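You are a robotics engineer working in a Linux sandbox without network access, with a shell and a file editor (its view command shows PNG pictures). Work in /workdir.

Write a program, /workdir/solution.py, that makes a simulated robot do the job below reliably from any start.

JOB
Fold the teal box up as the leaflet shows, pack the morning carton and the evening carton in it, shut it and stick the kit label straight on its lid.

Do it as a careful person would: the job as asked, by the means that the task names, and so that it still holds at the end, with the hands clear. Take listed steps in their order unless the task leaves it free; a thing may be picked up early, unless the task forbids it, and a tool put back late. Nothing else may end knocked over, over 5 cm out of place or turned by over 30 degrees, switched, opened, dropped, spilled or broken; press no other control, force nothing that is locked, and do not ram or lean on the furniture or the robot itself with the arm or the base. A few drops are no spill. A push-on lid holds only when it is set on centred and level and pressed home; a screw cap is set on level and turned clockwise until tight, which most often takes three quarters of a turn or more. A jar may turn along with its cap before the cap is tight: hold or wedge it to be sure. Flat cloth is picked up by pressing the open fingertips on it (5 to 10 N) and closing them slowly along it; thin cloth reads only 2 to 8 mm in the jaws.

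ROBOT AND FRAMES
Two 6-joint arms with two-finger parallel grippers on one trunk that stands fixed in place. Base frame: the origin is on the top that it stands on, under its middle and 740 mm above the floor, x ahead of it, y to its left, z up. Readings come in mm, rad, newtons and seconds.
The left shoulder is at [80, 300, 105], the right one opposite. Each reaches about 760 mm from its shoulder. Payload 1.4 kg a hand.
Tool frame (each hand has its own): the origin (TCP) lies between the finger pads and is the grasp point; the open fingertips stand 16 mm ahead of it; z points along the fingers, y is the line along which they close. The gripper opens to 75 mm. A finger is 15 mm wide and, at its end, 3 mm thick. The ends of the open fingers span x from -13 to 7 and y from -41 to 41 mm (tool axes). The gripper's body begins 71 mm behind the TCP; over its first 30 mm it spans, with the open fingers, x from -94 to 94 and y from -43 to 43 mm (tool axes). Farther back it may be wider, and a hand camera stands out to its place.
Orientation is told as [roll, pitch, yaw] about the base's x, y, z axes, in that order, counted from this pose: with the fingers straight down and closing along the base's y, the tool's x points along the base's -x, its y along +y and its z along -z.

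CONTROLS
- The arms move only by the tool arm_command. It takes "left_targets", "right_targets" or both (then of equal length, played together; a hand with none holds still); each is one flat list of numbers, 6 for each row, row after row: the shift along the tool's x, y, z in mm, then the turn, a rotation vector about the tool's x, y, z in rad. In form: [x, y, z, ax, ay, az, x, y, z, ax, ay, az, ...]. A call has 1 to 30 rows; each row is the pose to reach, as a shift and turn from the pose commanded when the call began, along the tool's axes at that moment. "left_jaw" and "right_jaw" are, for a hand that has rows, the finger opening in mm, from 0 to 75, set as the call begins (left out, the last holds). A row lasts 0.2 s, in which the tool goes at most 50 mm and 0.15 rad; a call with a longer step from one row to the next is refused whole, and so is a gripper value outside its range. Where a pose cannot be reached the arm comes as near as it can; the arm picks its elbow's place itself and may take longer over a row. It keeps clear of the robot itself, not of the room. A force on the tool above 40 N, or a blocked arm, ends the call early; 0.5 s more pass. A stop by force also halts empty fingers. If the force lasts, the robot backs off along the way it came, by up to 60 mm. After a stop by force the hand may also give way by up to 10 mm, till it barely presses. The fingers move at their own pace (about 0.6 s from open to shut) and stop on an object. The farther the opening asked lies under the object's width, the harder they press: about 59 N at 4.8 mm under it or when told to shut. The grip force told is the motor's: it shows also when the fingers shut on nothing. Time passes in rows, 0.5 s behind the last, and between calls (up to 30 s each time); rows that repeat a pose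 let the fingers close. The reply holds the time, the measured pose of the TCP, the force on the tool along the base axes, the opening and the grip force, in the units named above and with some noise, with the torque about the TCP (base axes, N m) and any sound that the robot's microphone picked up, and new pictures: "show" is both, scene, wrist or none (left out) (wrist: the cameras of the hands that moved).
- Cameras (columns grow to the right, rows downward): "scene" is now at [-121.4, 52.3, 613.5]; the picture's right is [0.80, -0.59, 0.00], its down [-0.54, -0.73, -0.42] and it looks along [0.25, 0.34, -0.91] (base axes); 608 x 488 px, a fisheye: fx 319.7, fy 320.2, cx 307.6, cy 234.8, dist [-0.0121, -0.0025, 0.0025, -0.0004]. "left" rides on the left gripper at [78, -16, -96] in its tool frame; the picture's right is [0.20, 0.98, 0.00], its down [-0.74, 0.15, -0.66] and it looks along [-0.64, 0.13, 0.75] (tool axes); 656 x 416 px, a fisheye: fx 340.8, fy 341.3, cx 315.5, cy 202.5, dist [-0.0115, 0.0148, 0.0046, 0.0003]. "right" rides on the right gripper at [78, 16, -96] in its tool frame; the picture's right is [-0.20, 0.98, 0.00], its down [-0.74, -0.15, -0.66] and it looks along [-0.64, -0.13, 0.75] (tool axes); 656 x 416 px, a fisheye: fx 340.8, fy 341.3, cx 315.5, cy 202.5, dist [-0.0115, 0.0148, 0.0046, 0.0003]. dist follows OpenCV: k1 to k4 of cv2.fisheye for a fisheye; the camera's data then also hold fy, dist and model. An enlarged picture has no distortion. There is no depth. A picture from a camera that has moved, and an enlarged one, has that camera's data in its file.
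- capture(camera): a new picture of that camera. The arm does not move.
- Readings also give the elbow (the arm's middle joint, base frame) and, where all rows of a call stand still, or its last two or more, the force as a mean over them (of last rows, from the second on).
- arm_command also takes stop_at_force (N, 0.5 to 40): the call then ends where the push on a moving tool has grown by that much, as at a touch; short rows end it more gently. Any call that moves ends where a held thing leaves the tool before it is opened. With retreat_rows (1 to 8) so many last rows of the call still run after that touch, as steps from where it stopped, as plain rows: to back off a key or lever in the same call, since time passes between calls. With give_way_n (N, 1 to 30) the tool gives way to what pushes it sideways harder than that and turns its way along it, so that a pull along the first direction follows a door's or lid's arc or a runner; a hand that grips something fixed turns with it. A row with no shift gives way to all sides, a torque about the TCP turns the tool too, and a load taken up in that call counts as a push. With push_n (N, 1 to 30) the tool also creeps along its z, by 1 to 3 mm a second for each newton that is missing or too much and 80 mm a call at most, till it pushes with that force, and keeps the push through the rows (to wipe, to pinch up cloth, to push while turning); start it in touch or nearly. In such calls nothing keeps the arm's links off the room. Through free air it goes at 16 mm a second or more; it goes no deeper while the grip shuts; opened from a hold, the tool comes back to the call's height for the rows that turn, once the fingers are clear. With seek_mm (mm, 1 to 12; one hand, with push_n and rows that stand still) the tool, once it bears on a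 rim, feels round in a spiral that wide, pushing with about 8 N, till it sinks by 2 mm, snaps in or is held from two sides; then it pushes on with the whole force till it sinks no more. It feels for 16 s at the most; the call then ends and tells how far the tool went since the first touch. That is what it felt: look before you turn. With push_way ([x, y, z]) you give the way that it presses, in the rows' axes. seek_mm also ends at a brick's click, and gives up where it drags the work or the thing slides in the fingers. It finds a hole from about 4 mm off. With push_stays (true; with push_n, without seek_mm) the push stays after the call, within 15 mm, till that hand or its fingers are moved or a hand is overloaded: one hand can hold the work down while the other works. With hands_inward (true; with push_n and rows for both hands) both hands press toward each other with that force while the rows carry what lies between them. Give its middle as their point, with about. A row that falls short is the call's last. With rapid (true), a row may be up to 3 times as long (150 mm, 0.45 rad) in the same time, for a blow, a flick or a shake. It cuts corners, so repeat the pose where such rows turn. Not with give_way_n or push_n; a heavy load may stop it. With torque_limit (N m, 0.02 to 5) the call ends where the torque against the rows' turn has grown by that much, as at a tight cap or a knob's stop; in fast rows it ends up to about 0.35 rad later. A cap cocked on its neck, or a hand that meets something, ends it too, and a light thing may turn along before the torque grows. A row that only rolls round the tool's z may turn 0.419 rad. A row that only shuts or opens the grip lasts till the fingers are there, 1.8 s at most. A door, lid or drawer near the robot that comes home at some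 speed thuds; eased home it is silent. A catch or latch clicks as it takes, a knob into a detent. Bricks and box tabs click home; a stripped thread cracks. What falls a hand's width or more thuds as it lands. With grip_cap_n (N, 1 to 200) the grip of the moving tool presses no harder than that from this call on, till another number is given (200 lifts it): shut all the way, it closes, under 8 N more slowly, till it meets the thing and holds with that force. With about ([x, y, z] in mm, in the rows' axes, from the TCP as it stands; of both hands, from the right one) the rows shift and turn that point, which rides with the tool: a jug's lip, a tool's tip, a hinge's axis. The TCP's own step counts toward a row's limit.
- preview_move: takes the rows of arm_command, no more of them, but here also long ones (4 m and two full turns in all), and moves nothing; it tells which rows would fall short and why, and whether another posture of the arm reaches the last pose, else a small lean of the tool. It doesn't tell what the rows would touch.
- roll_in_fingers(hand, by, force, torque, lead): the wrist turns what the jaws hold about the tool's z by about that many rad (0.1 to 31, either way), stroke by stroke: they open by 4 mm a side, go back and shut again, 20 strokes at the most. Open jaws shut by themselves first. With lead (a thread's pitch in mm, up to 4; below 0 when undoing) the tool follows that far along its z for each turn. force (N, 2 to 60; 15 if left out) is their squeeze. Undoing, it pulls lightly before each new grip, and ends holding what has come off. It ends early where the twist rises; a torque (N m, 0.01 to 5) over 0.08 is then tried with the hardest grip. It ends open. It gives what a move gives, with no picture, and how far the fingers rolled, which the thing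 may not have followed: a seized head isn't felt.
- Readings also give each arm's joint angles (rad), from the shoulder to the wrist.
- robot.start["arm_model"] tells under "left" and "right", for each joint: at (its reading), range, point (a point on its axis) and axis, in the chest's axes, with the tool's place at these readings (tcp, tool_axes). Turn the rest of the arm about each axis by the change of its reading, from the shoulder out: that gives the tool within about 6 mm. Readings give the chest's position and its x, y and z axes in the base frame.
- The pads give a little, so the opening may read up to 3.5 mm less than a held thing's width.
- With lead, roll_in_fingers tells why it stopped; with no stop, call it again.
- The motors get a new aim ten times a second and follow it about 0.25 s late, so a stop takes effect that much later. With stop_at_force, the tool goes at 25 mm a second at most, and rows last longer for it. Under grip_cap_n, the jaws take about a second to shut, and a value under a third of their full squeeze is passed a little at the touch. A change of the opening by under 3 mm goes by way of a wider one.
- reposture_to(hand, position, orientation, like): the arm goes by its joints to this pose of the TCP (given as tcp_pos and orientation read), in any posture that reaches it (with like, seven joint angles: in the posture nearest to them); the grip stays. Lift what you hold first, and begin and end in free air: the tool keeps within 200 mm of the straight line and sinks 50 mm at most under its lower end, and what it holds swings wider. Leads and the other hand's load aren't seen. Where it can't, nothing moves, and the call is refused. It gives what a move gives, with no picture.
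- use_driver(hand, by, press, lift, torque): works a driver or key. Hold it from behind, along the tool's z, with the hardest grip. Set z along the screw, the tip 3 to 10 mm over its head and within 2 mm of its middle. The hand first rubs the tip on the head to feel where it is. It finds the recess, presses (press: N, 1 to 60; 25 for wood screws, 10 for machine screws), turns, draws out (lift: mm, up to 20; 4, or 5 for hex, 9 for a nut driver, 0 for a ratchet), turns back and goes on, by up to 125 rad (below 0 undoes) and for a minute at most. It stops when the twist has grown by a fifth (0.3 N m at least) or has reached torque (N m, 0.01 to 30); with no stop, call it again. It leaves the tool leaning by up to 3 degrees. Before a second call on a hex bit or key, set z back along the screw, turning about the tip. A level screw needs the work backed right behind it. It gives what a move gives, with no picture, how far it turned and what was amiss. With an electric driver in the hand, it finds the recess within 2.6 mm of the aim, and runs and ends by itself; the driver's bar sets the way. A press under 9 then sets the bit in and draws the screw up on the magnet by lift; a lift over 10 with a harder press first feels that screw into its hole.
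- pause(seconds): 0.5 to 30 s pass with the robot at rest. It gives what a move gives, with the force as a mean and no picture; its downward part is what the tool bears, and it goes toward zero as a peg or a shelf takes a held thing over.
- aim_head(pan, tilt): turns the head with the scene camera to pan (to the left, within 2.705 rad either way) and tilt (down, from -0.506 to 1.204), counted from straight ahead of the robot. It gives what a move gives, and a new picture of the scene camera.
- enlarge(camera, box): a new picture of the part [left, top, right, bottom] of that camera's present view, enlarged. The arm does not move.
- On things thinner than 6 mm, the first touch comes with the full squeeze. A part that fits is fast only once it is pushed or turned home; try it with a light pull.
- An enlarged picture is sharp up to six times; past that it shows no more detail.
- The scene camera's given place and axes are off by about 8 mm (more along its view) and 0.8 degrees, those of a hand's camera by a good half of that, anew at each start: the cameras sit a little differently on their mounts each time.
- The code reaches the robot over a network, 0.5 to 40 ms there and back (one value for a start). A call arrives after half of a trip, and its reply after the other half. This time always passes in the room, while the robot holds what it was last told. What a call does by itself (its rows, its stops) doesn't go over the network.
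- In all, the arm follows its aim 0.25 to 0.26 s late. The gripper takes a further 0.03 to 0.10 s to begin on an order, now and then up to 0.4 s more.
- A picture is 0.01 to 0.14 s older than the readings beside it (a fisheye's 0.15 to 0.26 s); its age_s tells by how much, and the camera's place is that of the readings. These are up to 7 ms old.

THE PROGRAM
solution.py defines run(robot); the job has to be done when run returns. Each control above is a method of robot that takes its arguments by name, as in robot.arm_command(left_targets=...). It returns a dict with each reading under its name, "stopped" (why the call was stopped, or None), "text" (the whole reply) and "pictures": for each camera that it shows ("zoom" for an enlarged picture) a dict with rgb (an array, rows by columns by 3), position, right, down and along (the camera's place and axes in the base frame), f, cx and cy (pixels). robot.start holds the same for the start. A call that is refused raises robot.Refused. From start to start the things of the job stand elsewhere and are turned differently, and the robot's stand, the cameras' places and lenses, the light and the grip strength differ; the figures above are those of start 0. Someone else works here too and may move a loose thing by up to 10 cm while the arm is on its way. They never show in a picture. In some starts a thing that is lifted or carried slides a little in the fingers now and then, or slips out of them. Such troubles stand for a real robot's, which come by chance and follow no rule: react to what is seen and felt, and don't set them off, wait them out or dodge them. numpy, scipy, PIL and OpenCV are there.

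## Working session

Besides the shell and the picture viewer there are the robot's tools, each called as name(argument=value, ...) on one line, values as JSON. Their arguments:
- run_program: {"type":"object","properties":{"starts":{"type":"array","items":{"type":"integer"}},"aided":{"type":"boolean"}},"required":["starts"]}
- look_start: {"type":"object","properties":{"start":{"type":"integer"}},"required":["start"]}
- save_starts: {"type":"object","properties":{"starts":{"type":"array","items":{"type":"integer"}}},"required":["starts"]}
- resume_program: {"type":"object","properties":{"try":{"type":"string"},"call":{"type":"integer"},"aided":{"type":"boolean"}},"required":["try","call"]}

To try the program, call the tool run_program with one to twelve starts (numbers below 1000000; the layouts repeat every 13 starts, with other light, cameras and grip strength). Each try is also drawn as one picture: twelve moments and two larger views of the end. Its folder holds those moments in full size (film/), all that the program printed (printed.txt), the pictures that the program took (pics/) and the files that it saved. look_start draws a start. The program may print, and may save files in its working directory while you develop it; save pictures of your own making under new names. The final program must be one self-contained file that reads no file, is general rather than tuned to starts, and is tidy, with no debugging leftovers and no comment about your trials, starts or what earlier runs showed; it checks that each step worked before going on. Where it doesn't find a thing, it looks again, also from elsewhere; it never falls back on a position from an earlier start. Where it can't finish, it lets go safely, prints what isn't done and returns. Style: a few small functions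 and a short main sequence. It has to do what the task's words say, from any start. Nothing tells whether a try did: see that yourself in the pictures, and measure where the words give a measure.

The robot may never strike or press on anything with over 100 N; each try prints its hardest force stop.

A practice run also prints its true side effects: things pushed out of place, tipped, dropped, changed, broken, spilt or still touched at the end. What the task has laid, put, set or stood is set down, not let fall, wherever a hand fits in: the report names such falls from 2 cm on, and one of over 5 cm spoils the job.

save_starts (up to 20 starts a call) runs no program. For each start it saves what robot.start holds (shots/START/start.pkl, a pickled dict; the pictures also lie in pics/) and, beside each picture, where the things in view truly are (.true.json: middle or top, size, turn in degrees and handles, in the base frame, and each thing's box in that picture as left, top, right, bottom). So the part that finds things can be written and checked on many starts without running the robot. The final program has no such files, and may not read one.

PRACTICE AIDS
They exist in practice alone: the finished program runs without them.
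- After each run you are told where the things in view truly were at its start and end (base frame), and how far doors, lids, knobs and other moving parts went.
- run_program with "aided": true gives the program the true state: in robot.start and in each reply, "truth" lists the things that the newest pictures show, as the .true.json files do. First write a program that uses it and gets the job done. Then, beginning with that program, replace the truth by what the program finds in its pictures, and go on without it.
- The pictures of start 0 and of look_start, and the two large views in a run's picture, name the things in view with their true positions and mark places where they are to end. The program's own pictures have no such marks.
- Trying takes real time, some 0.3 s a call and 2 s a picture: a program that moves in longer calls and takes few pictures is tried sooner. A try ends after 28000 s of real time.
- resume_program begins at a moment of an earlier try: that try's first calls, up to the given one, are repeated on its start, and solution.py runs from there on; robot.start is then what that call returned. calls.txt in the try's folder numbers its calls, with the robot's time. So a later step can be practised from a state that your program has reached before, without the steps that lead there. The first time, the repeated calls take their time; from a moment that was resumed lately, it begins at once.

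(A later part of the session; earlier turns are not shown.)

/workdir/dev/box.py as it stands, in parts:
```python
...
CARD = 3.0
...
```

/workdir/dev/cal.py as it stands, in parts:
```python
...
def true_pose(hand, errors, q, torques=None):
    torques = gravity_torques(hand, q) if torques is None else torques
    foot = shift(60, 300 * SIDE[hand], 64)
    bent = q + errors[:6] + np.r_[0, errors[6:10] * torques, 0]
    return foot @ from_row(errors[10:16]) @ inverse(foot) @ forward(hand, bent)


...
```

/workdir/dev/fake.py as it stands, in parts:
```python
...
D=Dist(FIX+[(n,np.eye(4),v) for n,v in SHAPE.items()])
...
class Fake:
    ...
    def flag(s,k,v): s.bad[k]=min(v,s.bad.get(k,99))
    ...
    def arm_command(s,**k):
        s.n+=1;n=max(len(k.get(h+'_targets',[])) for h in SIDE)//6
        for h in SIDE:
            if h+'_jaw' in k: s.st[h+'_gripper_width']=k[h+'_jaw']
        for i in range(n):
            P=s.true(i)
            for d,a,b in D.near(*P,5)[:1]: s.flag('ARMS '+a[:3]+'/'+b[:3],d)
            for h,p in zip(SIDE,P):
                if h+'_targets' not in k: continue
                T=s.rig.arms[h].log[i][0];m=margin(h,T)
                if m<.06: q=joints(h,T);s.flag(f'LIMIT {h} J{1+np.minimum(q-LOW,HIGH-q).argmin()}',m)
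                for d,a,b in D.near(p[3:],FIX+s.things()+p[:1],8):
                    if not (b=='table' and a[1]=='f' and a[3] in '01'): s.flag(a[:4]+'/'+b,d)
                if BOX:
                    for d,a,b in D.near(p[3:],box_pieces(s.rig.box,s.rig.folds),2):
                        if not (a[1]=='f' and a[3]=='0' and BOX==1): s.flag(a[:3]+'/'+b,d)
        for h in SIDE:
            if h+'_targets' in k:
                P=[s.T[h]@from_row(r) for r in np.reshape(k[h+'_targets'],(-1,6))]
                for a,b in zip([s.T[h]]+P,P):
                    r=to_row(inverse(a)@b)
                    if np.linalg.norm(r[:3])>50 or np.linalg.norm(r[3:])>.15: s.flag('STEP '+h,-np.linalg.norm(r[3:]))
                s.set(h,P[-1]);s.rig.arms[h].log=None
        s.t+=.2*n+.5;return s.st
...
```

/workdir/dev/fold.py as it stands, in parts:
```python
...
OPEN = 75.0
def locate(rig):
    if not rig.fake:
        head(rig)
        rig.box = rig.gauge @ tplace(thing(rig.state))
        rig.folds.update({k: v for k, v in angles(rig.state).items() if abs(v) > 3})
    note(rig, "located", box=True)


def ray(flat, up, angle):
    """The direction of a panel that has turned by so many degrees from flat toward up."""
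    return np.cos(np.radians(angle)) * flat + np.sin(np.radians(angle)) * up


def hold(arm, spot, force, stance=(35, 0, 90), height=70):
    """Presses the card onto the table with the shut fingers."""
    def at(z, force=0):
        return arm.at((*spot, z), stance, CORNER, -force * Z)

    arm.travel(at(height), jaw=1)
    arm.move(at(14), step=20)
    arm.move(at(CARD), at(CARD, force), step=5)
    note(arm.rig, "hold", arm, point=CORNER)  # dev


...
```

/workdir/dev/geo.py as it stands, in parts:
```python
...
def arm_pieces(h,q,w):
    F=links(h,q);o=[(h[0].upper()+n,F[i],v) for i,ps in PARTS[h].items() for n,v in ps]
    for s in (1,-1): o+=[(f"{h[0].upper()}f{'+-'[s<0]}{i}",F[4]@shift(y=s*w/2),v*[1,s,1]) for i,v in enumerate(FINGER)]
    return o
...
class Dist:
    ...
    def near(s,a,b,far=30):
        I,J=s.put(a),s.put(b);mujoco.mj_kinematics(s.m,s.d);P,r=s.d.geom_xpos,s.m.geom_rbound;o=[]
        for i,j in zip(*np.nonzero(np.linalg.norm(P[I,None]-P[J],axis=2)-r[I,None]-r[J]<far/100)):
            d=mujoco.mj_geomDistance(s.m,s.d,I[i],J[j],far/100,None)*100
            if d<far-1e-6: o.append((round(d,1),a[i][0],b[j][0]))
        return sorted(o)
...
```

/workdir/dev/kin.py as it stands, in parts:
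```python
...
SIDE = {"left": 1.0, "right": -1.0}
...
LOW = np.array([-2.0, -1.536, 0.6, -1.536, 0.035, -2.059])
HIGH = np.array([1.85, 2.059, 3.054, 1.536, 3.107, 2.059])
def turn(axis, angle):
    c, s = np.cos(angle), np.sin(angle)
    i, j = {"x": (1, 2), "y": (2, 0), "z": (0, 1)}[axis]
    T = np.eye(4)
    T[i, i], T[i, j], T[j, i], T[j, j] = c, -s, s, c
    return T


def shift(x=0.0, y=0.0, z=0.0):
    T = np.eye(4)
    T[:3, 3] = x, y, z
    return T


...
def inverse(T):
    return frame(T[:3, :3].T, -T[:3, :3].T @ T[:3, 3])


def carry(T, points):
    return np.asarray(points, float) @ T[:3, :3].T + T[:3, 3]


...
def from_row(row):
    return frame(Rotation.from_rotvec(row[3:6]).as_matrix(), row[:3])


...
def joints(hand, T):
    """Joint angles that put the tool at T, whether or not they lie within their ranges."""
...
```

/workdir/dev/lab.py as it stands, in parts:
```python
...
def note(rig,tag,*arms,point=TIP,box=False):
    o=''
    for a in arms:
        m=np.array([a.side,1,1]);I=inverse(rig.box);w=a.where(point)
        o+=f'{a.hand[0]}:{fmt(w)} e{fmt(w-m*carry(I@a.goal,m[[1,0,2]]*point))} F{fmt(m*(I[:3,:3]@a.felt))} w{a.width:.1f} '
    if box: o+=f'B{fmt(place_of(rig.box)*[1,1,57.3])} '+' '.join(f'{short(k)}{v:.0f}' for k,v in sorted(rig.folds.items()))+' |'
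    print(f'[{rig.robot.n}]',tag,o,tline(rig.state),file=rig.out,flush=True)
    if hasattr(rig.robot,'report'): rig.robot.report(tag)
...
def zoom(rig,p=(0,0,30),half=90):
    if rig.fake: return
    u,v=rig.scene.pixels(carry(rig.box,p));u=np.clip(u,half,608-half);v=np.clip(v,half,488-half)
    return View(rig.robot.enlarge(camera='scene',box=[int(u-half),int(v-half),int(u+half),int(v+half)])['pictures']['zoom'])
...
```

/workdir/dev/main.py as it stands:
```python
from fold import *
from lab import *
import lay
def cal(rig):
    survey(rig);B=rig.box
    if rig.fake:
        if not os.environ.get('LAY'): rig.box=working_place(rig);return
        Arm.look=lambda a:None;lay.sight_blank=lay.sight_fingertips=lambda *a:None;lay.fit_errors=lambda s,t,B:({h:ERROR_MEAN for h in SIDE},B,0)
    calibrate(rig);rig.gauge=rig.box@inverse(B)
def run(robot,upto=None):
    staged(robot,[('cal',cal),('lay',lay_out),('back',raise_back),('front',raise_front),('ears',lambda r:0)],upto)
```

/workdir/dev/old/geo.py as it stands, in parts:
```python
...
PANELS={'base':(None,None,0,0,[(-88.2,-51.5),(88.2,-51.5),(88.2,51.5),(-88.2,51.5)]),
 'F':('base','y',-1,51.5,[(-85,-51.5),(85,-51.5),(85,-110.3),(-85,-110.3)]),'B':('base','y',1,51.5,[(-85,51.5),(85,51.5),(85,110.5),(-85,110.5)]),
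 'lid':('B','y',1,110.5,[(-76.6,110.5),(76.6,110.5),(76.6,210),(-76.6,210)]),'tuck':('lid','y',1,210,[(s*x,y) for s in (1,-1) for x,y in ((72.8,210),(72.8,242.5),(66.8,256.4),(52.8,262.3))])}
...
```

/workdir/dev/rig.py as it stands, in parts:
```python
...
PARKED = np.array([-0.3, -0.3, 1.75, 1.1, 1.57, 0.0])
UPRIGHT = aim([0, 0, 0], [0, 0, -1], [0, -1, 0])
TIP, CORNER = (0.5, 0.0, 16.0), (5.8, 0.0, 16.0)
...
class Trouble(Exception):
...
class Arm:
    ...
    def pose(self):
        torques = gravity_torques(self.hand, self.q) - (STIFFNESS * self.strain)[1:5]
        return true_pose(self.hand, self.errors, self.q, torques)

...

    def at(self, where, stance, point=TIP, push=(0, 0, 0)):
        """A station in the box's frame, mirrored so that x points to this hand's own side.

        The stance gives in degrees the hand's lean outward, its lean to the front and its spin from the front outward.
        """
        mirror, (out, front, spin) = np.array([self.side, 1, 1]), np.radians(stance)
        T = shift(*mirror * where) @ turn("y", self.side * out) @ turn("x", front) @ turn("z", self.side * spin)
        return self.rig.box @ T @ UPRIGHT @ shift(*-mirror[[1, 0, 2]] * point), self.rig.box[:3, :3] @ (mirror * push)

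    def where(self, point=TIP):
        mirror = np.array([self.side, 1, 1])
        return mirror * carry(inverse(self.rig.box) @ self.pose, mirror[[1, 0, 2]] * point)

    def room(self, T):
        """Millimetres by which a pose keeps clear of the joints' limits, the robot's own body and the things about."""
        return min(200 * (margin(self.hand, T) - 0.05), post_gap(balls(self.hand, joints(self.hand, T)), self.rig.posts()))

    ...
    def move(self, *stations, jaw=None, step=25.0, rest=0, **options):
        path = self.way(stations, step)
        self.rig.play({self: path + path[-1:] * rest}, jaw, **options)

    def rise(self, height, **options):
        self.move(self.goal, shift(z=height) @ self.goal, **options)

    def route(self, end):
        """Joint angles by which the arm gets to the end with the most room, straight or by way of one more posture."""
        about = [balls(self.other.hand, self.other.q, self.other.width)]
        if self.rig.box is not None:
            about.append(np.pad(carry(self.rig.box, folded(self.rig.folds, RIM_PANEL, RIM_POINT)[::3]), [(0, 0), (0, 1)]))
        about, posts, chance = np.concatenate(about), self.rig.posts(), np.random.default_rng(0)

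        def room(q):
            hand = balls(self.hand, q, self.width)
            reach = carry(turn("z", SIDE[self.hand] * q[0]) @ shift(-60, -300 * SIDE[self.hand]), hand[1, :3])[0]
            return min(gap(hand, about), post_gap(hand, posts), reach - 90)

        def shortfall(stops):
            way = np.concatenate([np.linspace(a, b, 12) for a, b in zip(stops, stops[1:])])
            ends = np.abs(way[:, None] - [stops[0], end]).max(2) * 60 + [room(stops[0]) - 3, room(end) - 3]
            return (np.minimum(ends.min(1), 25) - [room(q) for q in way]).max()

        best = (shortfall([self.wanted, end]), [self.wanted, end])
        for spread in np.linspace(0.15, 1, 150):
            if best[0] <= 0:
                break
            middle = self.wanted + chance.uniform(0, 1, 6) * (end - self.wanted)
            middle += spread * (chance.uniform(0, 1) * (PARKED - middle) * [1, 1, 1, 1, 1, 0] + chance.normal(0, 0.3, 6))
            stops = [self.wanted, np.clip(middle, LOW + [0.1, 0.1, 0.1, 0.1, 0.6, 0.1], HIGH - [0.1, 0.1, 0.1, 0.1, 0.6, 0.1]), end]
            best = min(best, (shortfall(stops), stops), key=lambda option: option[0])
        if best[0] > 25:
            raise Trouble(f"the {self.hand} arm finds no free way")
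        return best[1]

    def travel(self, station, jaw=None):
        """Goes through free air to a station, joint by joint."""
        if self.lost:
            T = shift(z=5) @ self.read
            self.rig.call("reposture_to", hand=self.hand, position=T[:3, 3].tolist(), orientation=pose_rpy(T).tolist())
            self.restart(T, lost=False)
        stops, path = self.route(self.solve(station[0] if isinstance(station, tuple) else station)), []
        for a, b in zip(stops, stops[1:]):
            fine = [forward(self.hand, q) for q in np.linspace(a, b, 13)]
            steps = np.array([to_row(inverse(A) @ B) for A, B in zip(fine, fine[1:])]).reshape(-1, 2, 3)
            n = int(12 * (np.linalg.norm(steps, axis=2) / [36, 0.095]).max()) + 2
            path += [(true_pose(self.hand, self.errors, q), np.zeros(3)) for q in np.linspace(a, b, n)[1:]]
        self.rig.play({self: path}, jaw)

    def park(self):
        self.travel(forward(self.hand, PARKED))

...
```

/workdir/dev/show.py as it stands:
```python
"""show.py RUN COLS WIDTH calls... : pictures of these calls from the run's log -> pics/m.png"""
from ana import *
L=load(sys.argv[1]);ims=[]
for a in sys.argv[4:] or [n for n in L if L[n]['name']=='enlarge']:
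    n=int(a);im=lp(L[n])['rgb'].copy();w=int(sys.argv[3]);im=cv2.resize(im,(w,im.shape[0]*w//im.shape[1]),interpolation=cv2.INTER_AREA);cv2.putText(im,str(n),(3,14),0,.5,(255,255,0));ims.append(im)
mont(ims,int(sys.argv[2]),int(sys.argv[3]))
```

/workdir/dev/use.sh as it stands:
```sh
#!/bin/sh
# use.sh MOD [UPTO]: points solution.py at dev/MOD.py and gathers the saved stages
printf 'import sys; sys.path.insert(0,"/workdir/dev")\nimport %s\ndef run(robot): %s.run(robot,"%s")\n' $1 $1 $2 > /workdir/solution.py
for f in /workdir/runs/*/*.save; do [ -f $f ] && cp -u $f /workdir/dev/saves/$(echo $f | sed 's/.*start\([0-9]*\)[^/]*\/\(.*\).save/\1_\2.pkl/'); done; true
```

```bash
cd /workdir/dev; mv e5.py old/; python3 - <<'E'
s=open('fold.py').read()
a=s.index("def hold(")
s=s[:a]+'''def hold(arm, spot, force, stance=(35, 0, 90), brace=(0, 0), height=45):
    """Presses the card onto the table with the shut fingers, braced against the other hand's push."""
    def at(z, push=(0, 0, 0)):
        return arm.at((*spot, z), stance, CORNER, push)

    arm.travel(at(height), jaw=1)
    arm.move(at(20), at(12), at(7), at(CARD), at(CARD, -force * Z), at(CARD, (*brace, -force)))
    note(arm.rig, "hold", arm, point=CORNER)  # dev


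def poke(arm, hinge, flat, length, stance, finger, lift, push, top):
    """Bends a panel up from the table: one open finger presses against its cut edge and takes it along by friction."""
    point = (CORNER[0], finger * OPEN / 2, CORNER[2])

    def at(angle, shifted=(0, 0, 0), force=(0, 0, 0)):
        return arm.at(hinge + length * ray(flat, Z, angle) + shifted, stance, point, force)

    def lifting(angle, share=1):
        force = lift * min(1, angle / 10) * ray(flat, Z, angle + 90) - push * ray(flat, Z, angle)
        return at(angle, bitten, share * force)

    arm.travel(at(0, 7 * flat + 40 * Z), jaw=OPEN)
    for _ in range(3):
        arm.move(*[at(0, 7 * flat + z * Z) for z in (20, 10, 5, 2)], at(0, 7 * flat, -Z), at(0, 4 * flat, -Z - flat),
                 at(0, flat, -Z - 2 * flat), at(0, force=-1.5 * Z - push * flat), rest=1)
        bitten = arm.where(point, true_pose(arm.hand, arm.errors, arm.q)) - hinge - length * flat
        note(arm.rig, "bite", arm, point=point)  # dev
        arm.move(*[lifting(angle) for angle in np.r_[0:6:1.5, 6:top + 1:3]])
        stuck = np.dot(arm.felt, arm.push) > 0.6 * np.dot(arm.push, arm.push)
        note(arm.rig, f"lifted {stuck}", arm, point=point)  # dev
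        arm.move(*[lifting(top * (0.4 + 0.6 * share), share) for share in (0.8, 0.6, 0.4, 0.2, 0)], at(0.4 * top, 9 * flat))
        if stuck:
            arm.rise(25)
            return 0.6 * (top - 10)
    raise Trouble("the finger slips off the card's edge")


def sweep(arm, hinge, flat, length, stance, force, start, top, depth=13):
    """Folds a bent panel over: the shut fingers reach behind its edge and follow its arc."""
    def at(angle, force=0, shifted=(0, 0, 0)):
        upright = max(angle, 90)
        where = hinge + length * ray(flat, Z, angle) - depth * ray(flat, Z, upright) - 4 * ray(flat, Z, upright + 90)
        way = ray(flat, Z, angle + 90) - 2 * max(0, np.cos(np.radians(angle))) ** 2 * ray(flat, Z, angle)
        return arm.at(where + shifted + CARD / 2 * Z, stance(angle), CORNER, force * way)

    rest = 0.6 * (top - 10)
    arm.travel(at(start, shifted=10 * flat + 35 * Z), jaw=1)
    arm.move(at(start, shifted=10 * flat), at(start), *[at(angle, force) for angle in np.linspace(start + 5, top, 16)], step=12, rest=2)
    note(arm.rig, "swept", arm, arm.other, point=CORNER)  # dev
    zoom(arm.rig)  # dev
    arm.move(*[at(rest - 8 + share * (top - rest + 8), share * force) for share in np.linspace(1, 0, 9)], step=16)
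    arm.rise(35)
    note(arm.rig, "released", arm)  # dev
    return rest


def raise_back(rig):
    worker, holder = rig.arms["right"], rig.arms["left"]
    hold(holder, (10, -10), 12, brace=(0, 1))
    hinge = np.array([95, 51.5, 0])
    start = 0
    if carry(rig.box, [0, 197, 0])[0] < rig.edge + 20:
        start = poke(worker, hinge, Y, 145.5, (20, -3.5, 90), -1, 1, 4, 27)
    rig.folds["back"] = sweep(worker, hinge, Y, 145.5, lambda a: (35, -10 + 0.3 * a, 90), 1, start, 85, 18)
    holder.rise(30)
    locate(rig)
    hold(holder, (138, 0), 12, (18, 10, 80), height=30)
    rig.folds["back"] = sweep(worker, np.array([30, 51.5, 0]), Y, 210, lambda a: (45, 10, 90), 0.65, rig.folds["back"], 162, 18)
    holder.rise(40)
    locate(rig)


def raise_front(rig):
    worker, holder = rig.arms["right"], rig.arms["left"]
    hinge = np.array([35, -51.5, 0])
    hold(holder, (35, 8), 12, (35, 12, 90), (0, -2))
    rig.folds["front"] = sweep(worker, hinge, -Y, 58.8, lambda a: (35, 20 - 0.1 * a, 90), 2.4, rig.folds["front"], 162)
    holder.rise(70)
    locate(rig)


def bend_front(rig):
    worker, holder = rig.arms["right"], rig.arms["left"]
    hold(holder, (5, 25), 14, (40, -5, 90), (0, -4))
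    rig.folds["front"] = poke(worker, np.array([28, -51.5, 0]), -Y, 58.8, (35, 3.5, 90), 1, 2.4, 7.5, 33)
    holder.rise(40)
    worker.park()
    locate(rig)
'''
open('fold.py','w').write(s)
s=open('rig.py').read()
s=s.replace('''    def where(self, point=TIP):
        mirror = np.array([self.side, 1, 1])
        return mirror * carry(inverse(self.rig.box) @ self.pose, mirror[[1, 0, 2]] * point)''','''    def where(self, point=TIP, pose=None):
        mirror = np.array([self.side, 1, 1])
        return mirror * carry(inverse(self.rig.box) @ (self.pose if pose is None else pose), mirror[[1, 0, 2]] * point)''')
open('rig.py','w').write(s)
s=open('main.py').read()
s=s.replace("('back',raise_back),","('back',bend_front),('back2',raise_back),")
open('main.py','w').write(s)
s=open('fake.py').read()
s=s.replace("""            for h,p in zip(SIDE,P):
                if h+'_targets' not in k""","""            C=[arm_pieces(h,joints(h,s.T[h]@from_row(np.array(k[h+'_targets'][6*i:6*i+6])) if h+'_targets' in k else s.T[h]),s.st[h+'_gripper_width']) for h in SIDE]
            for d,a,b in D.near(*C,2)[:1]: s.flag('GUARD '+a[:3]+'/'+b[:3],d)
            for h,p in zip(SIDE,P):
                if h+'_targets' not in k""")
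open('fake.py','w').write(s)
s=open('geo.py').read()
s=s.replace("if d<far-1e-6:","if d<far-1e-6 and d!=0:")
open('geo.py','w').write(s)
E
BOX=1 python3 fake.py main 10; cat /tmp/fake_start10/out.txt | grep lifted
```

```text
10 [8] bite: ARMS Lpl/Rf- 4.3
10 [9] lifted True: ARMS Lpl/Rf- -4.1
10 [13] located: ARMS Lpl/Rf- -2.9, GUARD Lpl/Rf- -1.5
10 [26] swept: Rf-/tuck 0, Rf+/tuck 0.1
10 [33] swept: ARMS Lpl/Rf+ -1.5, ARMS Lf-/Rf+ 1.2
10 [35] released: ARMS Lpl/Rf+ -1.5, ARMS Lf-/Rf+ 1.3
10 [36] located: GUARD Lpl/Rf- -0.6, ARMS Lpl/Rf- -0.3, Lpl/front 0.7
10 calls 36 time 102 box [240.    0.   -1.6]
[9] lifted True r:(27.9 -105.9 32.8) e(-0.1 -5.1 0.7) F(0.0 7.6 -2.1) w75.0  
```

```bash
cd /workdir/dev; python3 - <<'E'
s=open('fold.py').read()
s=s.replace("(5, 25), 14","(14, 28), 14").replace("[28, -51.5, 0]","[32, -51.5, 0]").replace("[35, -51.5, 0]","[42, -51.5, 0]").replace("(35, 8), 12","(40, 12), 12")
s=s.replace("    holder.rise(40)\n    worker.park()\n","    holder.rise(40)\n")
open('fold.py','w').write(s)
E
BOX=1 python3 fake.py main 10; sh use.sh main ears
```

```text
10 [9] lifted True: ARMS Lpl/Rf- 0.8
10 [12] located: ARMS Lpl/Rf- 2
10 [14] hold: GUARD Lpl/Rf- -20, ARMS Lpl/Rf- -18, GUARD Lf-/Rf- -5.6
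10 [17] swept: ARMS Lpl/Rf- -0.2
10 [25] swept: Rf-/tuck 0, Rf+/tuck 0.1
10 [30] hold: Lm5/tuck 1
10 [35] located: Lm5/tuck 1, Lpl/front 1.8
10 calls 35 time 95 box [240.    0.   -1.6]
```

resume_program(try="017_start10", call=111, aided=true)

```text
start 10: the program ran to its end; ended at 229 s after 12 calls; force stops 0; side effects: tk box is still touched; picture: runs/021_start10/film.png
truly, at the start (base frame, mm): teal box middle [262.0, -20.0, 2.0], turned 93.0 degrees; morning carton middle [205.0, -449.0, 9.0], turned 78.0 degrees; teal box inside top [258.0, -20.0, 3.0], turned 93.0 degrees; evening carton middle [261.0, -321.0, 9.0], turned 141.0 degrees; kit label middle [266.0, 375.0, 75.0], turned 127.0 degrees; label feeder middle [234.0, 351.0, 38.0], turned 127.0 degrees; teal box left inner wall middle [273.0, -202.0, 2.0], turned to -0.0 degrees (shut 90.0, open 0.0); teal box left wall top middle [271.0, -170.0, 2.0], turned to -0.0 degrees (shut 90.0, open 0.0); teal box left front ear middle [348.0, -122.0, 2.0], turned to -0.0 degrees (shut 90.0, open 0.0); teal box right inner wall middle [251.0, 163.0, 2.0], turned to -0.0 degrees (shut 90.0, open 0.0); teal box left outer wall middle [269.0, -138.0, 2.0], turned to -0.0 degrees (shut 90.0, open 0.0); teal box right front ear middle [335.0, 92.0, 2.0], turned to -0.0 degrees (shut 90.0, open 0.0); teal box right wall top middle [253.0, 131.0, 2.0], turned to -0.0 degrees (shut 90.0, open 0.0); teal box right outer wall middle [255.0, 98.0, 2.0], turned to -0.0 degrees (shut 90.0, open 0.0); teal box left back ear middle [189.0, -132.0, 2.0], turned to 0.0 degrees (shut 90.0, open 0.0); teal box front wall middle [342.0, -15.0, 2.0], turned to 0.0 degrees (shut 90.0, open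 0.0)
truly, at the end (base frame, mm): teal box middle [244.0, -2.0, 2.0], turned -87.0 degrees; morning carton middle [205.0, -449.0, 9.0], turned 78.0 degrees; teal box inside top [248.0, -2.0, 3.0], turned -87.0 degrees; kit label middle [266.0, 375.0, 75.0], turned 127.0 degrees; teal box front wall middle [163.0, -6.0, 2.0], turned to 0.4 degrees (shut 90.0, open 0.0); teal box back wall middle [325.0, 2.0, 2.0], turned to 0.1 degrees (shut 90.0, open 0.0); teal box right front ear middle [169.0, -113.0, 2.0], turned to 0.1 degrees (shut 90.0, open 0.0); teal box left outer wall middle [238.0, 116.0, 2.0], turned to 0.0 degrees (shut 90.0, open 0.0); teal box left back ear middle [318.0, 109.0, 2.0], turned to 0.1 degrees (shut 90.0, open 0.0); teal box right outer wall middle [249.0, -120.0, 2.0], turned to 0.5 degrees (shut 90.0, open 0.0); teal box left wall top middle [237.0, 149.0, 2.0], turned to -0.1 degrees (shut 90.0, open 0.0); teal box lid middle [404.0, 6.0, 1.0], turned to -0.2 degrees (shut 90.0, open 0.0); teal box left front ear middle [159.0, 102.0, 2.0], turned to 0.0 degrees (shut 90.0, open 0.0); teal box right back ear middle [328.0, -106.0, 2.0], turned to 0.4 degrees (shut 90.0, open 0.0); teal box left lid wing middle [400.0, 104.0, 1.0], turned to 0.0 degrees (shut 90.0, open 0.0); teal box left inner wall middle [235.0, 181.0, 2.0], turned to 0.1 degrees (shut 90.0, open 0.0)
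truly, parts that move: teal box left inner wall turns from 90 (shut) to 0 (open) degrees: -0 at the start, -0 to 0.1 on the way, 0.1 at the end; teal box left wall top turns from 90 (shut) to 0 (open) degrees: -0 at the start, -0.1 to -0 on the way, -0.1 at the end; teal box left front ear turns from 90 (shut) to 0 (open) degrees: -0 at the start, -0 to -0 on the way, 0 at the end; teal box right inner wall turns from 90 (shut) to 0 (open) degrees: -0 at the start, -0 to -0 on the way, 0 at the end; teal box left outer wall turns from 90 (shut) to 0 (open) degrees: -0 at the start, -0 to -0 on the way, 0 at the end; teal box right front ear turns from 90 (shut) to 0 (open) degrees: -0 at the start, -0 to 0.1 on the way, 0.1 at the end; teal box right wall top turns from 90 (shut) to 0 (open) degrees: -0 at the start, -0 to -0 on the way, 0 at the end; teal box right outer wall turns from 90 (shut) to 0 (open) degrees: -0 at the start, -0 to 0.6 on the way, 0.5 at the end
```

```bash
cd /workdir; cat runs/021*/out.txt
```

```text
=== call 111 t=193.1 next: back
[113] hold l:(12.8 28.3 5.7) e(-1.2 0.3 2.7) F(-0.1 -3.9 -12.9) w0.0  box[240,0,2]-90/0 
[115] bite r:(34.3 -112.4 0.5) e(2.3 -2.1 0.5) F(-1.3 7.0 -2.2) w75.0  box[240,0,2]-90/0 
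[116] lifted False r:(30.6 -63.5 34.8) e(-3.2 34.1 2.6) F(0.4 0.7 -0.5) w75.0  box[244,-2,2]-87/0 
[118] bite r:(34.4 -106.5 0.5) e(2.4 3.8 0.5) F(-2.3 6.2 -4.3) w75.0  box[244,-2,2]-87/0 
[119] lifted False r:(32.2 -55.2 34.4) e(-1.9 36.6 2.2) F(0.2 0.3 -0.3) w75.0  box[244,-2,2]-87/0 
[121] bite r:(32.9 -106.4 0.6) e(0.9 3.9 0.6) F(-1.7 6.2 -3.0) w75.0  box[244,-2,2]-87/0 
[122] lifted False r:(29.4 -55.6 34.2) e(-3.3 36.5 1.8) F(0.8 0.1 0.5) w75.0  box[244,-2,2]-87/0 
FAILED Trouble("the finger slips off the card's edge") ['bend_front:105', 'poke:55']
[123] then l:(7.3 30.8 9.8) e(-2.6 2.8 3.4) F(-0.6 -4.1 -14.2) w0.0 r:(29.8 -78.7 18.1) e(0.8 1.6 -0.3) F(-0.5 -0.3 -0.8) w75.0  box[244,-2,2]-87/0 
```

```bash
cd /workdir/dev
python3 - <<'E'
s=open('rig.py').read()
s=s.replace("def at(self, where, stance, point=TIP, push=(0, 0, 0)):","def at(self, where, stance, point=TIP, push=(0, 0, 0), box=None):")
s=s.replace("        return self.rig.box @ T @ UPRIGHT @ shift(*-mirror[[1, 0, 2]] * point), self.rig.box[:3, :3] @ (mirror * push)","        box = self.rig.box if box is None else box\n        return box @ T @ UPRIGHT @ shift(*-mirror[[1, 0, 2]] * point), box[:3, :3] @ (mirror * push)")
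open('rig.py','w').write(s)
s=open('fold.py').read()
a=s.index("def raise_back(")
s=s[:a]+'''def hinged(point, axis, angle):
    return shift(*point) @ turn(axis, np.radians(angle)) @ shift(*np.negative(point))


def bend_back(rig):
    worker, holder = rig.arms["right"], rig.arms["left"]
    hold(holder, (10, -10), 12, brace=(0, 1))
    hinge = np.array([95, 51.5, 0])
    start = 0
    if carry(rig.box, [0, 197, 0])[0] < rig.edge + 20:
        start = poke(worker, hinge, Y, 145.5, (20, -3.5, 90), -1, 1, 4, 27)
    rig.folds["back"] = sweep(worker, hinge, Y, 145.5, lambda a: (35, -10 + 0.3 * a, 90), 1, start, 85, 18)
    holder.rise(30)
    holder.park()
    locate(rig)


def bend_front(rig):
    """Tips the box onto its back, takes the front wall that then stands in the air and folds it against the table."""
    arm, back = rig.arms["right"], rig.folds["back"]

    def on_lid(angle, above=0):
        return arm.at((40, 51.5, 5 + above) + 85 * ray(Y, Z, angle), (25, 0, 90), CORNER)

    def on_wall(tilt, slope, above=0, box=rig.box):
        box = box @ hinged((0, 51.5, 0), "x", -tilt) @ hinged((0, -51.5, 1.5), "x", tilt + 90 - slope)
        return arm.at((30, -51.5, 34 + above), (25, 0, 90), CORNER, box=box)

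    arm.travel(on_lid(back, 30), jaw=1)
    arm.move(*[on_lid(angle) for angle in np.linspace(back + 10, 12, 10)], step=12)
    note(rig, "tipped", arm)  # dev
    arm.move(on_lid(12, 130), on_wall(back, back + 5, 50), jaw=60)
    zoom(rig)  # dev
    arm.move(on_wall(back, back + 5), step=12)
    arm.move(on_wall(back, back + 5), jaw=0, rest=5, grip_cap_n=30)
    note(rig, "pinched", arm)  # dev
    zoom(rig)  # dev
    arm.move(*[on_wall(share * back, 100 + share * (back - 95)) for share in np.linspace(1, 0, 14)], rest=1)
    note(rig, "lowered", arm)  # dev
    zoom(rig)  # dev
    arm.move(on_wall(0, 75))
    arm.move(on_wall(0, 75), jaw=40, rest=2)
    arm.move(on_wall(0, 75, 50))
    locate(rig)


def raise_back(rig):
    worker, holder = rig.arms["right"], rig.arms["left"]
    hold(holder, (138, 0), 12, (18, 10, 80), height=30)
    rig.folds["back"] = sweep(worker, np.array([30, 51.5, 0]), Y, 210, lambda a: (45, 10, 90), 0.65, rig.folds["back"], 160, 18)
    holder.rise(40)
    locate(rig)


def raise_front(rig):
    worker, holder = rig.arms["right"], rig.arms["left"]
    hinge = np.array([42, -51.5, 0])
    hold(holder, (40, 12), 12, (35, 12, 90), (0, -1))
    rig.folds["front"] = sweep(worker, hinge, -Y, 58.8, lambda a: (35, 20 - 0.1 * a, 90), 2.4, rig.folds["front"], 162)
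    holder.rise(70)
    locate(rig)
'''
s=s.replace("    arm.move(on_wall(0, 75, 50))\n","    arm.move(on_wall(0, 75, 50))\n    rig.folds[\"front\"] = 54\n")
open('fold.py','w').write(s)
s=open('main.py').read()
s=s.replace("('back',bend_front),","('back',bend_back),('front1',bend_front),")
open('main.py','w').write(s)
E
BOX=1 python3 fake.py main 10
```

```text
10 [15] tipped: Rf+/lid -21, Rf-/lid -20, Rpl/lid -17, Rpl/tuck -15, Rpl/right wing -4.5, Rf-/right wing 1.2
10 [18] pinched: Rf-/tuck -26, Rm5/pole -9, Rpl/tuck -6.9, Rf-/lid 0.6, Rw4/pole 5.9
10 [27] swept: Rf-/tuck 0, Rf+/tuck 0.1
10 [37] located: Lpl/front 1.8
10 calls 37 time 104 box [240.    0.   -1.6]
```

```bash
cd /workdir/dev; sed -i 's/back + 5/back + 17/g; s/(back - 95)/(back - 83)/; s/34 + above), (25, 0, 90)/34 + above), (30, 0, 90)/' fold.py; python3 fake.py main 10; sh use.sh main ears
```

```text
10 calls 37 time 104 box [240.    0.   -1.6]
```

resume_program(try="017_start10", call=111, aided=true)

```text
start 10: the program ran to its end; ended at 298 s after 43 calls; force stops 0; side effects: none; picture: runs/022_start10/film.png
truly, at the start (base frame, mm): teal box middle [262.0, -20.0, 2.0], turned 93.0 degrees; morning carton middle [205.0, -449.0, 9.0], turned 78.0 degrees; teal box inside top [258.0, -20.0, 3.0], turned 93.0 degrees; evening carton middle [261.0, -321.0, 9.0], turned 141.0 degrees; kit label middle [266.0, 375.0, 75.0], turned 127.0 degrees; label feeder middle [234.0, 351.0, 38.0], turned 127.0 degrees; teal box left inner wall middle [273.0, -202.0, 2.0], turned to -0.0 degrees (shut 90.0, open 0.0); teal box left wall top middle [271.0, -170.0, 2.0], turned to -0.0 degrees (shut 90.0, open 0.0); teal box left front ear middle [348.0, -122.0, 2.0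], turned to -0.0 degrees (shut 90.0, open 0.0); teal box right inner wall middle [251.0, 163.0, 2.0], turned to -0.0 degrees (shut 90.0, open 0.0); teal box left outer wall middle [269.0, -138.0, 2.0], turned to -0.0 degrees (shut 90.0, open 0.0); teal box right front ear middle [335.0, 92.0, 2.0], turned to -0.0 degrees (shut 90.0, open 0.0); teal box right wall top middle [253.0, 131.0, 2.0], turned to -0.0 degrees (shut 90.0, open 0.0); teal box right outer wall middle [255.0, 98.0, 2.0], turned to -0.0 degrees (shut 90.0, open 0.0); teal box left back ear middle [189.0, -132.0, 2.0], turned to 0.0 degrees (shut 90.0, open 0.0); teal box front wall middle [342.0, -15.0, 2.0], turned to 0.0 degrees (shut 90.0, open 0.0)
truly, at the end (base frame, mm): teal box middle [241.0, -5.0, 2.0], turned -90.0 degrees; morning carton middle [205.0, -449.0, 9.0], turned 78.0 degrees; teal box inside top [245.0, -5.0, 3.0], turned -90.0 degrees; evening carton middle [261.0, -321.0, 9.0], turned 141.0 degrees; kit label middle [266.0, 375.0, 75.0], turned 127.0 degrees; teal box front wall middle [175.0, -5.0, 27.0], turned to 59.9 degrees (shut 90.0, open 0.0); teal box right front ear middle [176.0, -113.0, 26.0], turned to 0.1 degrees (shut 90.0, open 0.0); teal box back wall middle [315.0, -5.0, 20.0], turned to 39.0 degrees (shut 90.0, open 0.0); teal box left front ear middle [175.0, 102.0, 26.0], turned to 0.0 degrees (shut 90.0, open 0.0); teal box left outer wall middle [240.0, 113.0, 2.0], turned to 0.4 degrees (shut 90.0, open 0.0); teal box left back ear middle [314.0, 103.0, 19.0], turned to 0.0 degrees (shut 90.0, open 0.0); teal box lid middle [375.0, -4.0, 73.0], turned to 4.2 degrees (shut 90.0, open 0.0); teal box left wall top middle [240.0, 146.0, 2.0], turned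 to 0.9 degrees (shut 90.0, open 0.0); teal box left lid wing middle [374.0, 94.0, 73.0], turned to -0.5 degrees (shut 90.0, open 0.0); teal box right outer wall middle [241.0, -123.0, 2.0], turned to 0.1 degrees (shut 90.0, open 0.0); teal box left inner wall middle [240.0, 178.0, 3.0], turned to 0.1 degrees (shut 90.0, open 0.0)
truly, parts that move: teal box left inner wall turns from 90 (shut) to 0 (open) degrees: -0 at the start, -0 to 0.1 on the way, 0.1 at the end; teal box left wall top turns from 90 (shut) to 0 (open) degrees: -0 at the start, -0.1 to 1.7 on the way, 0.9 at the end; teal box left front ear turns from 90 (shut) to 0 (open) degrees: -0 at the start, -0 to -0 on the way, 0 at the end; teal box right inner wall turns from 90 (shut) to 0 (open) degrees: -0 at the start, -0 to -0 on the way, -0 at the end; teal box left outer wall turns from 90 (shut) to 0 (open) degrees: -0 at the start, -0.2 to 0.4 on the way, 0.4 at the end; teal box right front ear turns from 90 (shut) to 0 (open) degrees: -0 at the start, -0 to 0.1 on the way, 0.1 at the end; teal box right wall top turns from 90 (shut) to 0 (open) degrees: -0 at the start, -0 to -0 on the way, 0 at the end; teal box right outer wall turns from 90 (shut) to 0 (open) degrees: -0 at the start, -0 to 0.9 on the way, 0.1 at the end
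```

```bash
cd /workdir; cat runs/022*/out.txt; cd dev; python3 show.py 22 3 420
```

```text
=== call 111 t=193.1 next: back
[113] hold l:(8.8 -10.6 5.2) e(-1.2 -0.6 2.2) F(-0.4 0.9 -11.4) w0.0  box[240,0,2]-90/0 
[116] swept r:(98.3 73.2 132.4) e(3.3 5.0 3.9) F(-1.5 -1.0 -1.8) w0.1 l:(8.7 -10.6 5.2) e(-1.3 -0.6 2.2) F(-0.3 0.9 -11.5) w0.0  box[240,0,2]-90/0 B78 lid10 rW6
[119] released r:(93.2 171.6 106.0) e(2.5 -0.1 -3.1) F(-0.5 -0.1 -0.7) w0.1  box[240,0,2]-90/0 B34
[122] located B(242.0 -2.9 -90.6) B34 | box[240,0,2]-90/0 B34
=== call 122 t=225.2 next: front1
[124] tipped r:(35.2 133.8 25.2) e(0.0 -0.8 0.3) F(0.1 0.0 0.4) w0.1  box[247,0,26]-90/27 B33
[128] pinched r:(27.2 -53.4 83.8) e(1.8 2.1 -2.0) F(0.3 -0.8 0.1) w2.8  box[254,0,29]-90/31 B32 F17
[130] lowered r:(24.9 -38.3 39.8) e(-0.5 7.1 3.7) F(-1.0 -1.0 -1.0) w2.8  box[247,2,2]-90/0 B32 F97
[135] located B(250.0 -2.0 -90.6) B32 F48 | box[248,1,2]-90/0 B32 F48
=== call 135 t=247.6 next: back2
[137] hold l:(137.3 0.9 4.6) e(-0.7 0.9 1.6) F(-0.2 0.2 -12.1) w0.0  box[248,1,2]-90/0 B32 F48
[140] swept r:(34.5 -129.0 67.0) e(4.5 -1.5 -3.9) F(-0.7 0.1 -0.6) w0.0 l:(134.4 0.7 4.4) e(-3.6 0.7 1.4) F(0.3 0.2 -11.6) w0.0  box[232,-2,2]-96/0 B40 F48 lT2
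[143] released r:(25.8 84.4 228.8) e(-0.4 -0.3 -1.4) F(0.2 0.1 0.6) w0.0  box[232,-2,2]-96/0 B40 F48 lT2 lid4 tuck21
[145] located B(234.0 -4.8 -96.6) B40 F48 lid4 tuck21 | box[232,-2,2]-96/0 B40 F48 lid4 tuck21
=== call 145 t=278.5 next: front
[147] hold l:(38.4 13.2 5.5) e(-1.6 1.2 2.5) F(0.3 -1.1 -10.1) w0.0  box[232,-2,2]-96/0 B40 F48 lid4 tuck21
[149] swept r:(36.2 -47.0 26.3) e(-5.8 -37.9 6.8) F(-0.0 7.2 -4.5) w0.0 l:(38.4 13.3 5.5) e(-1.6 1.3 2.5) F(0.3 -1.1 -10.1) w0.0  box[232,-2,2]-96/0 B40 F112
[152] released r:(38.6 -62.4 86.0) e(0.9 0.1 1.1) F(-0.2 0.0 -0.3) w0.0  box[241,-5,2]-90/0 B39 F60 lid4
[154] located B(242.9 -7.9 -90.6) B39 F60 lid4 tuck21 | box[241,-5,2]-90/0 B39 F60 lid4
=== call 154 t=298.2 next: ears
```

View /workdir/pics/m.png

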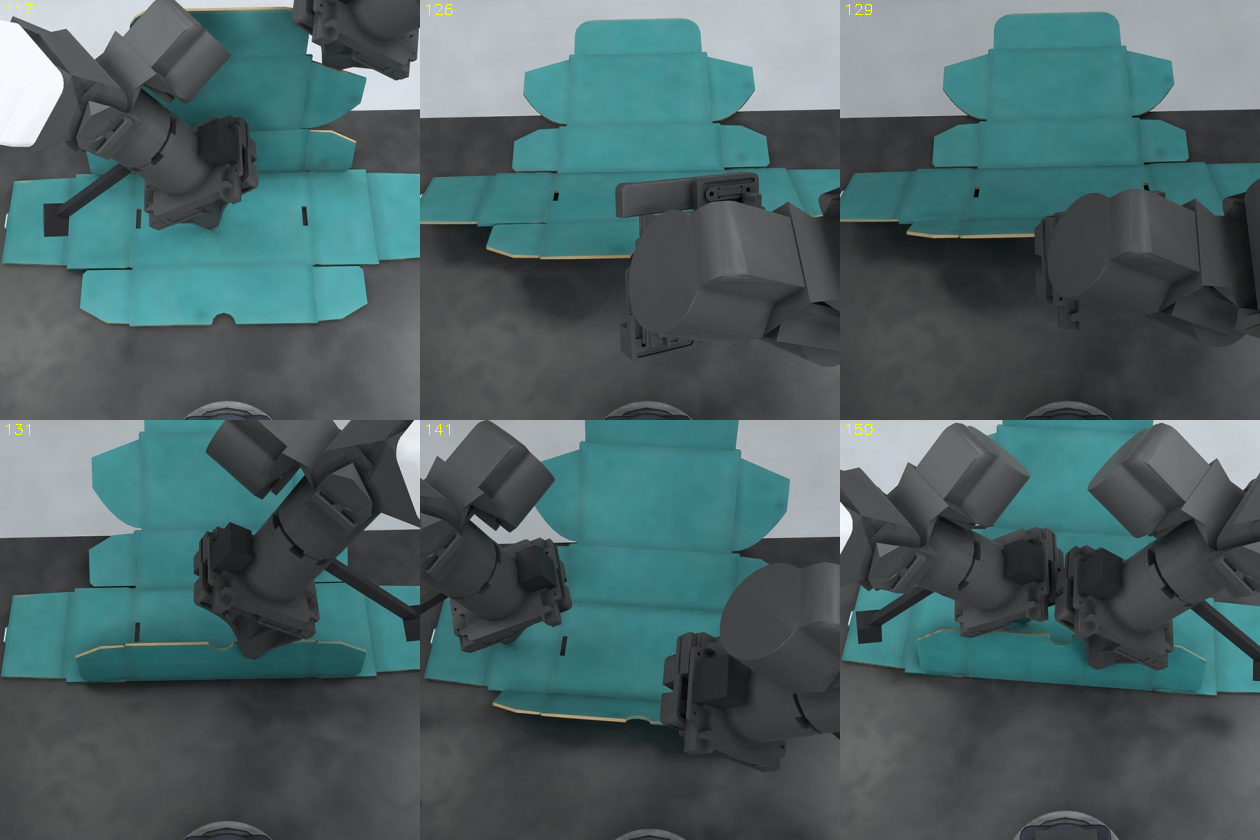

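```bash
cd /workdir/dev; python3 - <<'E'
s=open('fold.py').read()
a=s.index("def sweep(");b=s.index("def hinged(")
s=s[:a]+'''def sweep(arm, panel, along, length, stance, force, top, depth=13):
    """Folds a bent panel over: the shut fingers reach behind its edge and follow its arc, making up for their lag."""
    folds, (_, (dx, dy), distance, _) = arm.rig.folds, PANELS[panel]
    flat, start, lag = np.array([abs(dx), dy, 0]), folds.get(panel, 0), np.zeros(3)
    hinge = distance * flat + along * (X if dy else Y) + CARD / 2 * Z

    def at(angle, force=0, shifted=(0, 0, 0)):
        upright = max(angle, 90)
        where = hinge + length * ray(flat, Z, angle) - depth * ray(flat, Z, upright) - 4 * ray(flat, Z, upright + 90)
        way = ray(flat, Z, angle + 90) - 1.5 * max(0, np.cos(np.radians(angle))) ** 2 * ray(flat, Z, angle)
        return arm.at(where + shifted, stance(angle), CORNER, force * way)

    arm.travel(at(start, shifted=10 * flat + 35 * Z), jaw=1)
    arm.move(at(start, shifted=10 * flat), at(start), step=12)
    for angles in np.array_split(np.linspace(start + 5, top, 16), 4):
        arm.move(*[at(angle, force * min(1, (angle - start) / 25), lag) for angle in angles], step=12)
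        lag = np.clip(lag + arm.lag(at(angles[-1])), -15, 15)
        folds[panel] = angles[-1]  # dev
        note(arm.rig, f"swept {angles[-1]:.0f} {lag}", arm, point=CORNER)  # dev
    zoom(arm.rig)  # dev
    folds[panel] = 0.57 * (top - 10)
    arm.move(*[at(np.interp(share, [0, 1], [folds[panel] - 10, top]), share * force) for share in np.linspace(1, 0, 9)], step=16)
    arm.rise(35)
    note(arm.rig, "released")  # dev


'''+s[b:]
s=s.replace('''    start = 0
    if carry(rig.box, [0, 197, 0])[0] < rig.edge + 20:
        start = poke(''','''    if carry(rig.box, [0, 197, 0])[0] < rig.edge + 20:
        rig.folds["back"] = poke(''')
s=s.replace('rig.folds["back"] = sweep(worker, hinge, Y, 145.5, lambda a: (35, -10 + 0.3 * a, 90), 1, start, 85, 18)','sweep(worker, "back", 95, 145.5, lambda a: (35, -10 + 0.3 * a, 90), 1.1, 85, 18)')
s=s.replace('rig.folds["back"] = sweep(worker, np.array([30, 51.5, 0]), Y, 210, lambda a: (45, 10, 90), 0.65, rig.folds["back"], 160, 18)','sweep(worker, "back", 95, 145.5, lambda a: (38, 8, 90), 1.3, 165, 20)')
s=s.replace('hold(holder, (138, 0), 12, (18, 10, 80), height=30)','hold(holder, (120, 0), 13, (40, 0, 0), height=30)')
s=s.replace('''    hinge = np.array([42, -51.5, 0])
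''','')
s=s.replace('rig.folds["front"] = sweep(worker, hinge, -Y, 58.8, lambda a: (35, 20 - 0.1 * a, 90), 2.4, rig.folds["front"], 162)','sweep(worker, "front", 45, 58.8, lambda a: (35, 15 - 0.1 * a, 90), 3.8, 162)')
open('fold.py','w').write(s)
s=open('rig.py').read()
s=s.replace('''    def room(self, T):''','''    def lag(self, station):
        """How far the fingers have given way sideways from a station, in the axes that stations are given in."""
        behind = (inverse(self.pose) @ station[0])[:2, 3]
        return [self.side, 1, 1] * (self.rig.box[:3, :3].T @ self.pose[:3, :2] @ behind)

    def room(self, T):''')
open('rig.py','w').write(s)
E
BOX=1 python3 fake.py main 10; sh use.sh main ears
```

```text
10 [18] tipped: Rf-/lid -21, Rf+/lid -20, Rpl/lid -13, Rpl/tuck -11, Rpl/right wing -2.7, Rf-/right wing 1.2
10 [21] pinched: Rf-/tuck -19, Rf-/lid -3.5, Rpl/tuck -0.4
10 [33] swept 165 [ 0.5 -0.4 -0.5]: Rf+/tuck -4, Rf-/right wing -0.9, Rf-/tuck 0.4
TROUBLE the left arm finds no free way
10 calls 36 time 84 box [240.    0.   -1.6]
```

```bash
cd /workdir/dev; sed -i 's/raise Trouble(f"the {self.hand} arm finds no free way")/print("short", best[0], room(self.wanted), room(end), [round(room(q)) for q in np.linspace(self.wanted, end, 12)])  # dev\n            raise Trouble(f"the {self.hand} arm finds no free way")/' rig.py; sed -i 's/sweep(worker, "back", 95, 145.5, lambda a: (38, 8, 90)/sweep(worker, "back", 100, 144, lambda a: (38, 8, 90)/' fold.py; BOX=1 DRAW="swept 165" python3 fake.py main 10 | tail -4
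```

```text
10 [33] swept 165 [ 0.5 -0.4 -0.4]: Rf-/right wing -0.8, Rf+/tuck -0
short 27.20291043489157 12.432711243525759 8.663248507783656 [12, -2, -15, -23, -23, -13, -12, -19, -20, -15, -2, 9]
TROUBLE the left arm finds no free way
10 calls 36 time 84 box [240.    0.   -1.6]
```

```bash
cd /workdir/dev; python3 - <<'E'
s=open('rig.py').read()
a=s.index("        def shortfall(stops):");b=s.index("    def travel(")
s=s[:a]+'''        def shortfall(stops):
            way = np.concatenate([np.linspace(a, b, 3 + int(8 * np.abs(b - a).max()))[1:] for a, b in zip(stops, stops[1:])])
            needed = np.minimum((np.abs(way[:, None] - stops[[0, -1]]).max(2) * 40 + ends).min(1), 25)
            return np.linalg.norm(np.maximum(needed - [room(q) for q in way], 0), 4)

        stops, ends = np.linspace(self.wanted, end, 4), [room(self.wanted) - 3, room(end) - 3]
        least, spare = shortfall(stops), np.array([0.1, 0.1, 0.1, 0.1, 0.5, 0.1])
        for size in np.resize([0.1, 0.2, 0.4], 300):
            if least < 3:
                break
            change = size * (chance.normal(0, 0.6, 6) + chance.uniform(0, 2, 6) * (PARKED - stops[1:3].mean(0)))
            other = stops.copy()
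            other[1:3] = np.clip(stops[1:3] + chance.uniform(0, 1, (2, 1)) * change, LOW + spare, HIGH - spare)
            if (short := shortfall(other)) < least:
                stops, least = other, short
        if least > 25:
            raise Trouble(f"the {self.hand} arm finds no free way")
        return stops

'''+s[b:]
s=s.replace("straight or by way of one more posture","straight or by way of two more postures")
open('rig.py','w').write(s)
E
time BOX=1 python3 fake.py main 10
```

```text
10 [18] tipped: Rf-/lid -21, Rf+/lid -20, Rpl/lid -13, Rpl/tuck -11, Rpl/right wing -2.7, Rf-/right wing 1.2
10 [21] pinched: Rf-/tuck -19, Rf-/lid -3.5, Rpl/tuck -0.4
10 [33] swept 165 [ 0.5 -0.4 -0.4]: Rf-/right wing -0.8, Rf+/tuck -0
TROUBLE the left arm finds no free way
10 calls 36 time 85 box [240.    0.   -1.6]
real	0m4.678s
user	0m4.526s
sys	0m0.086s
```

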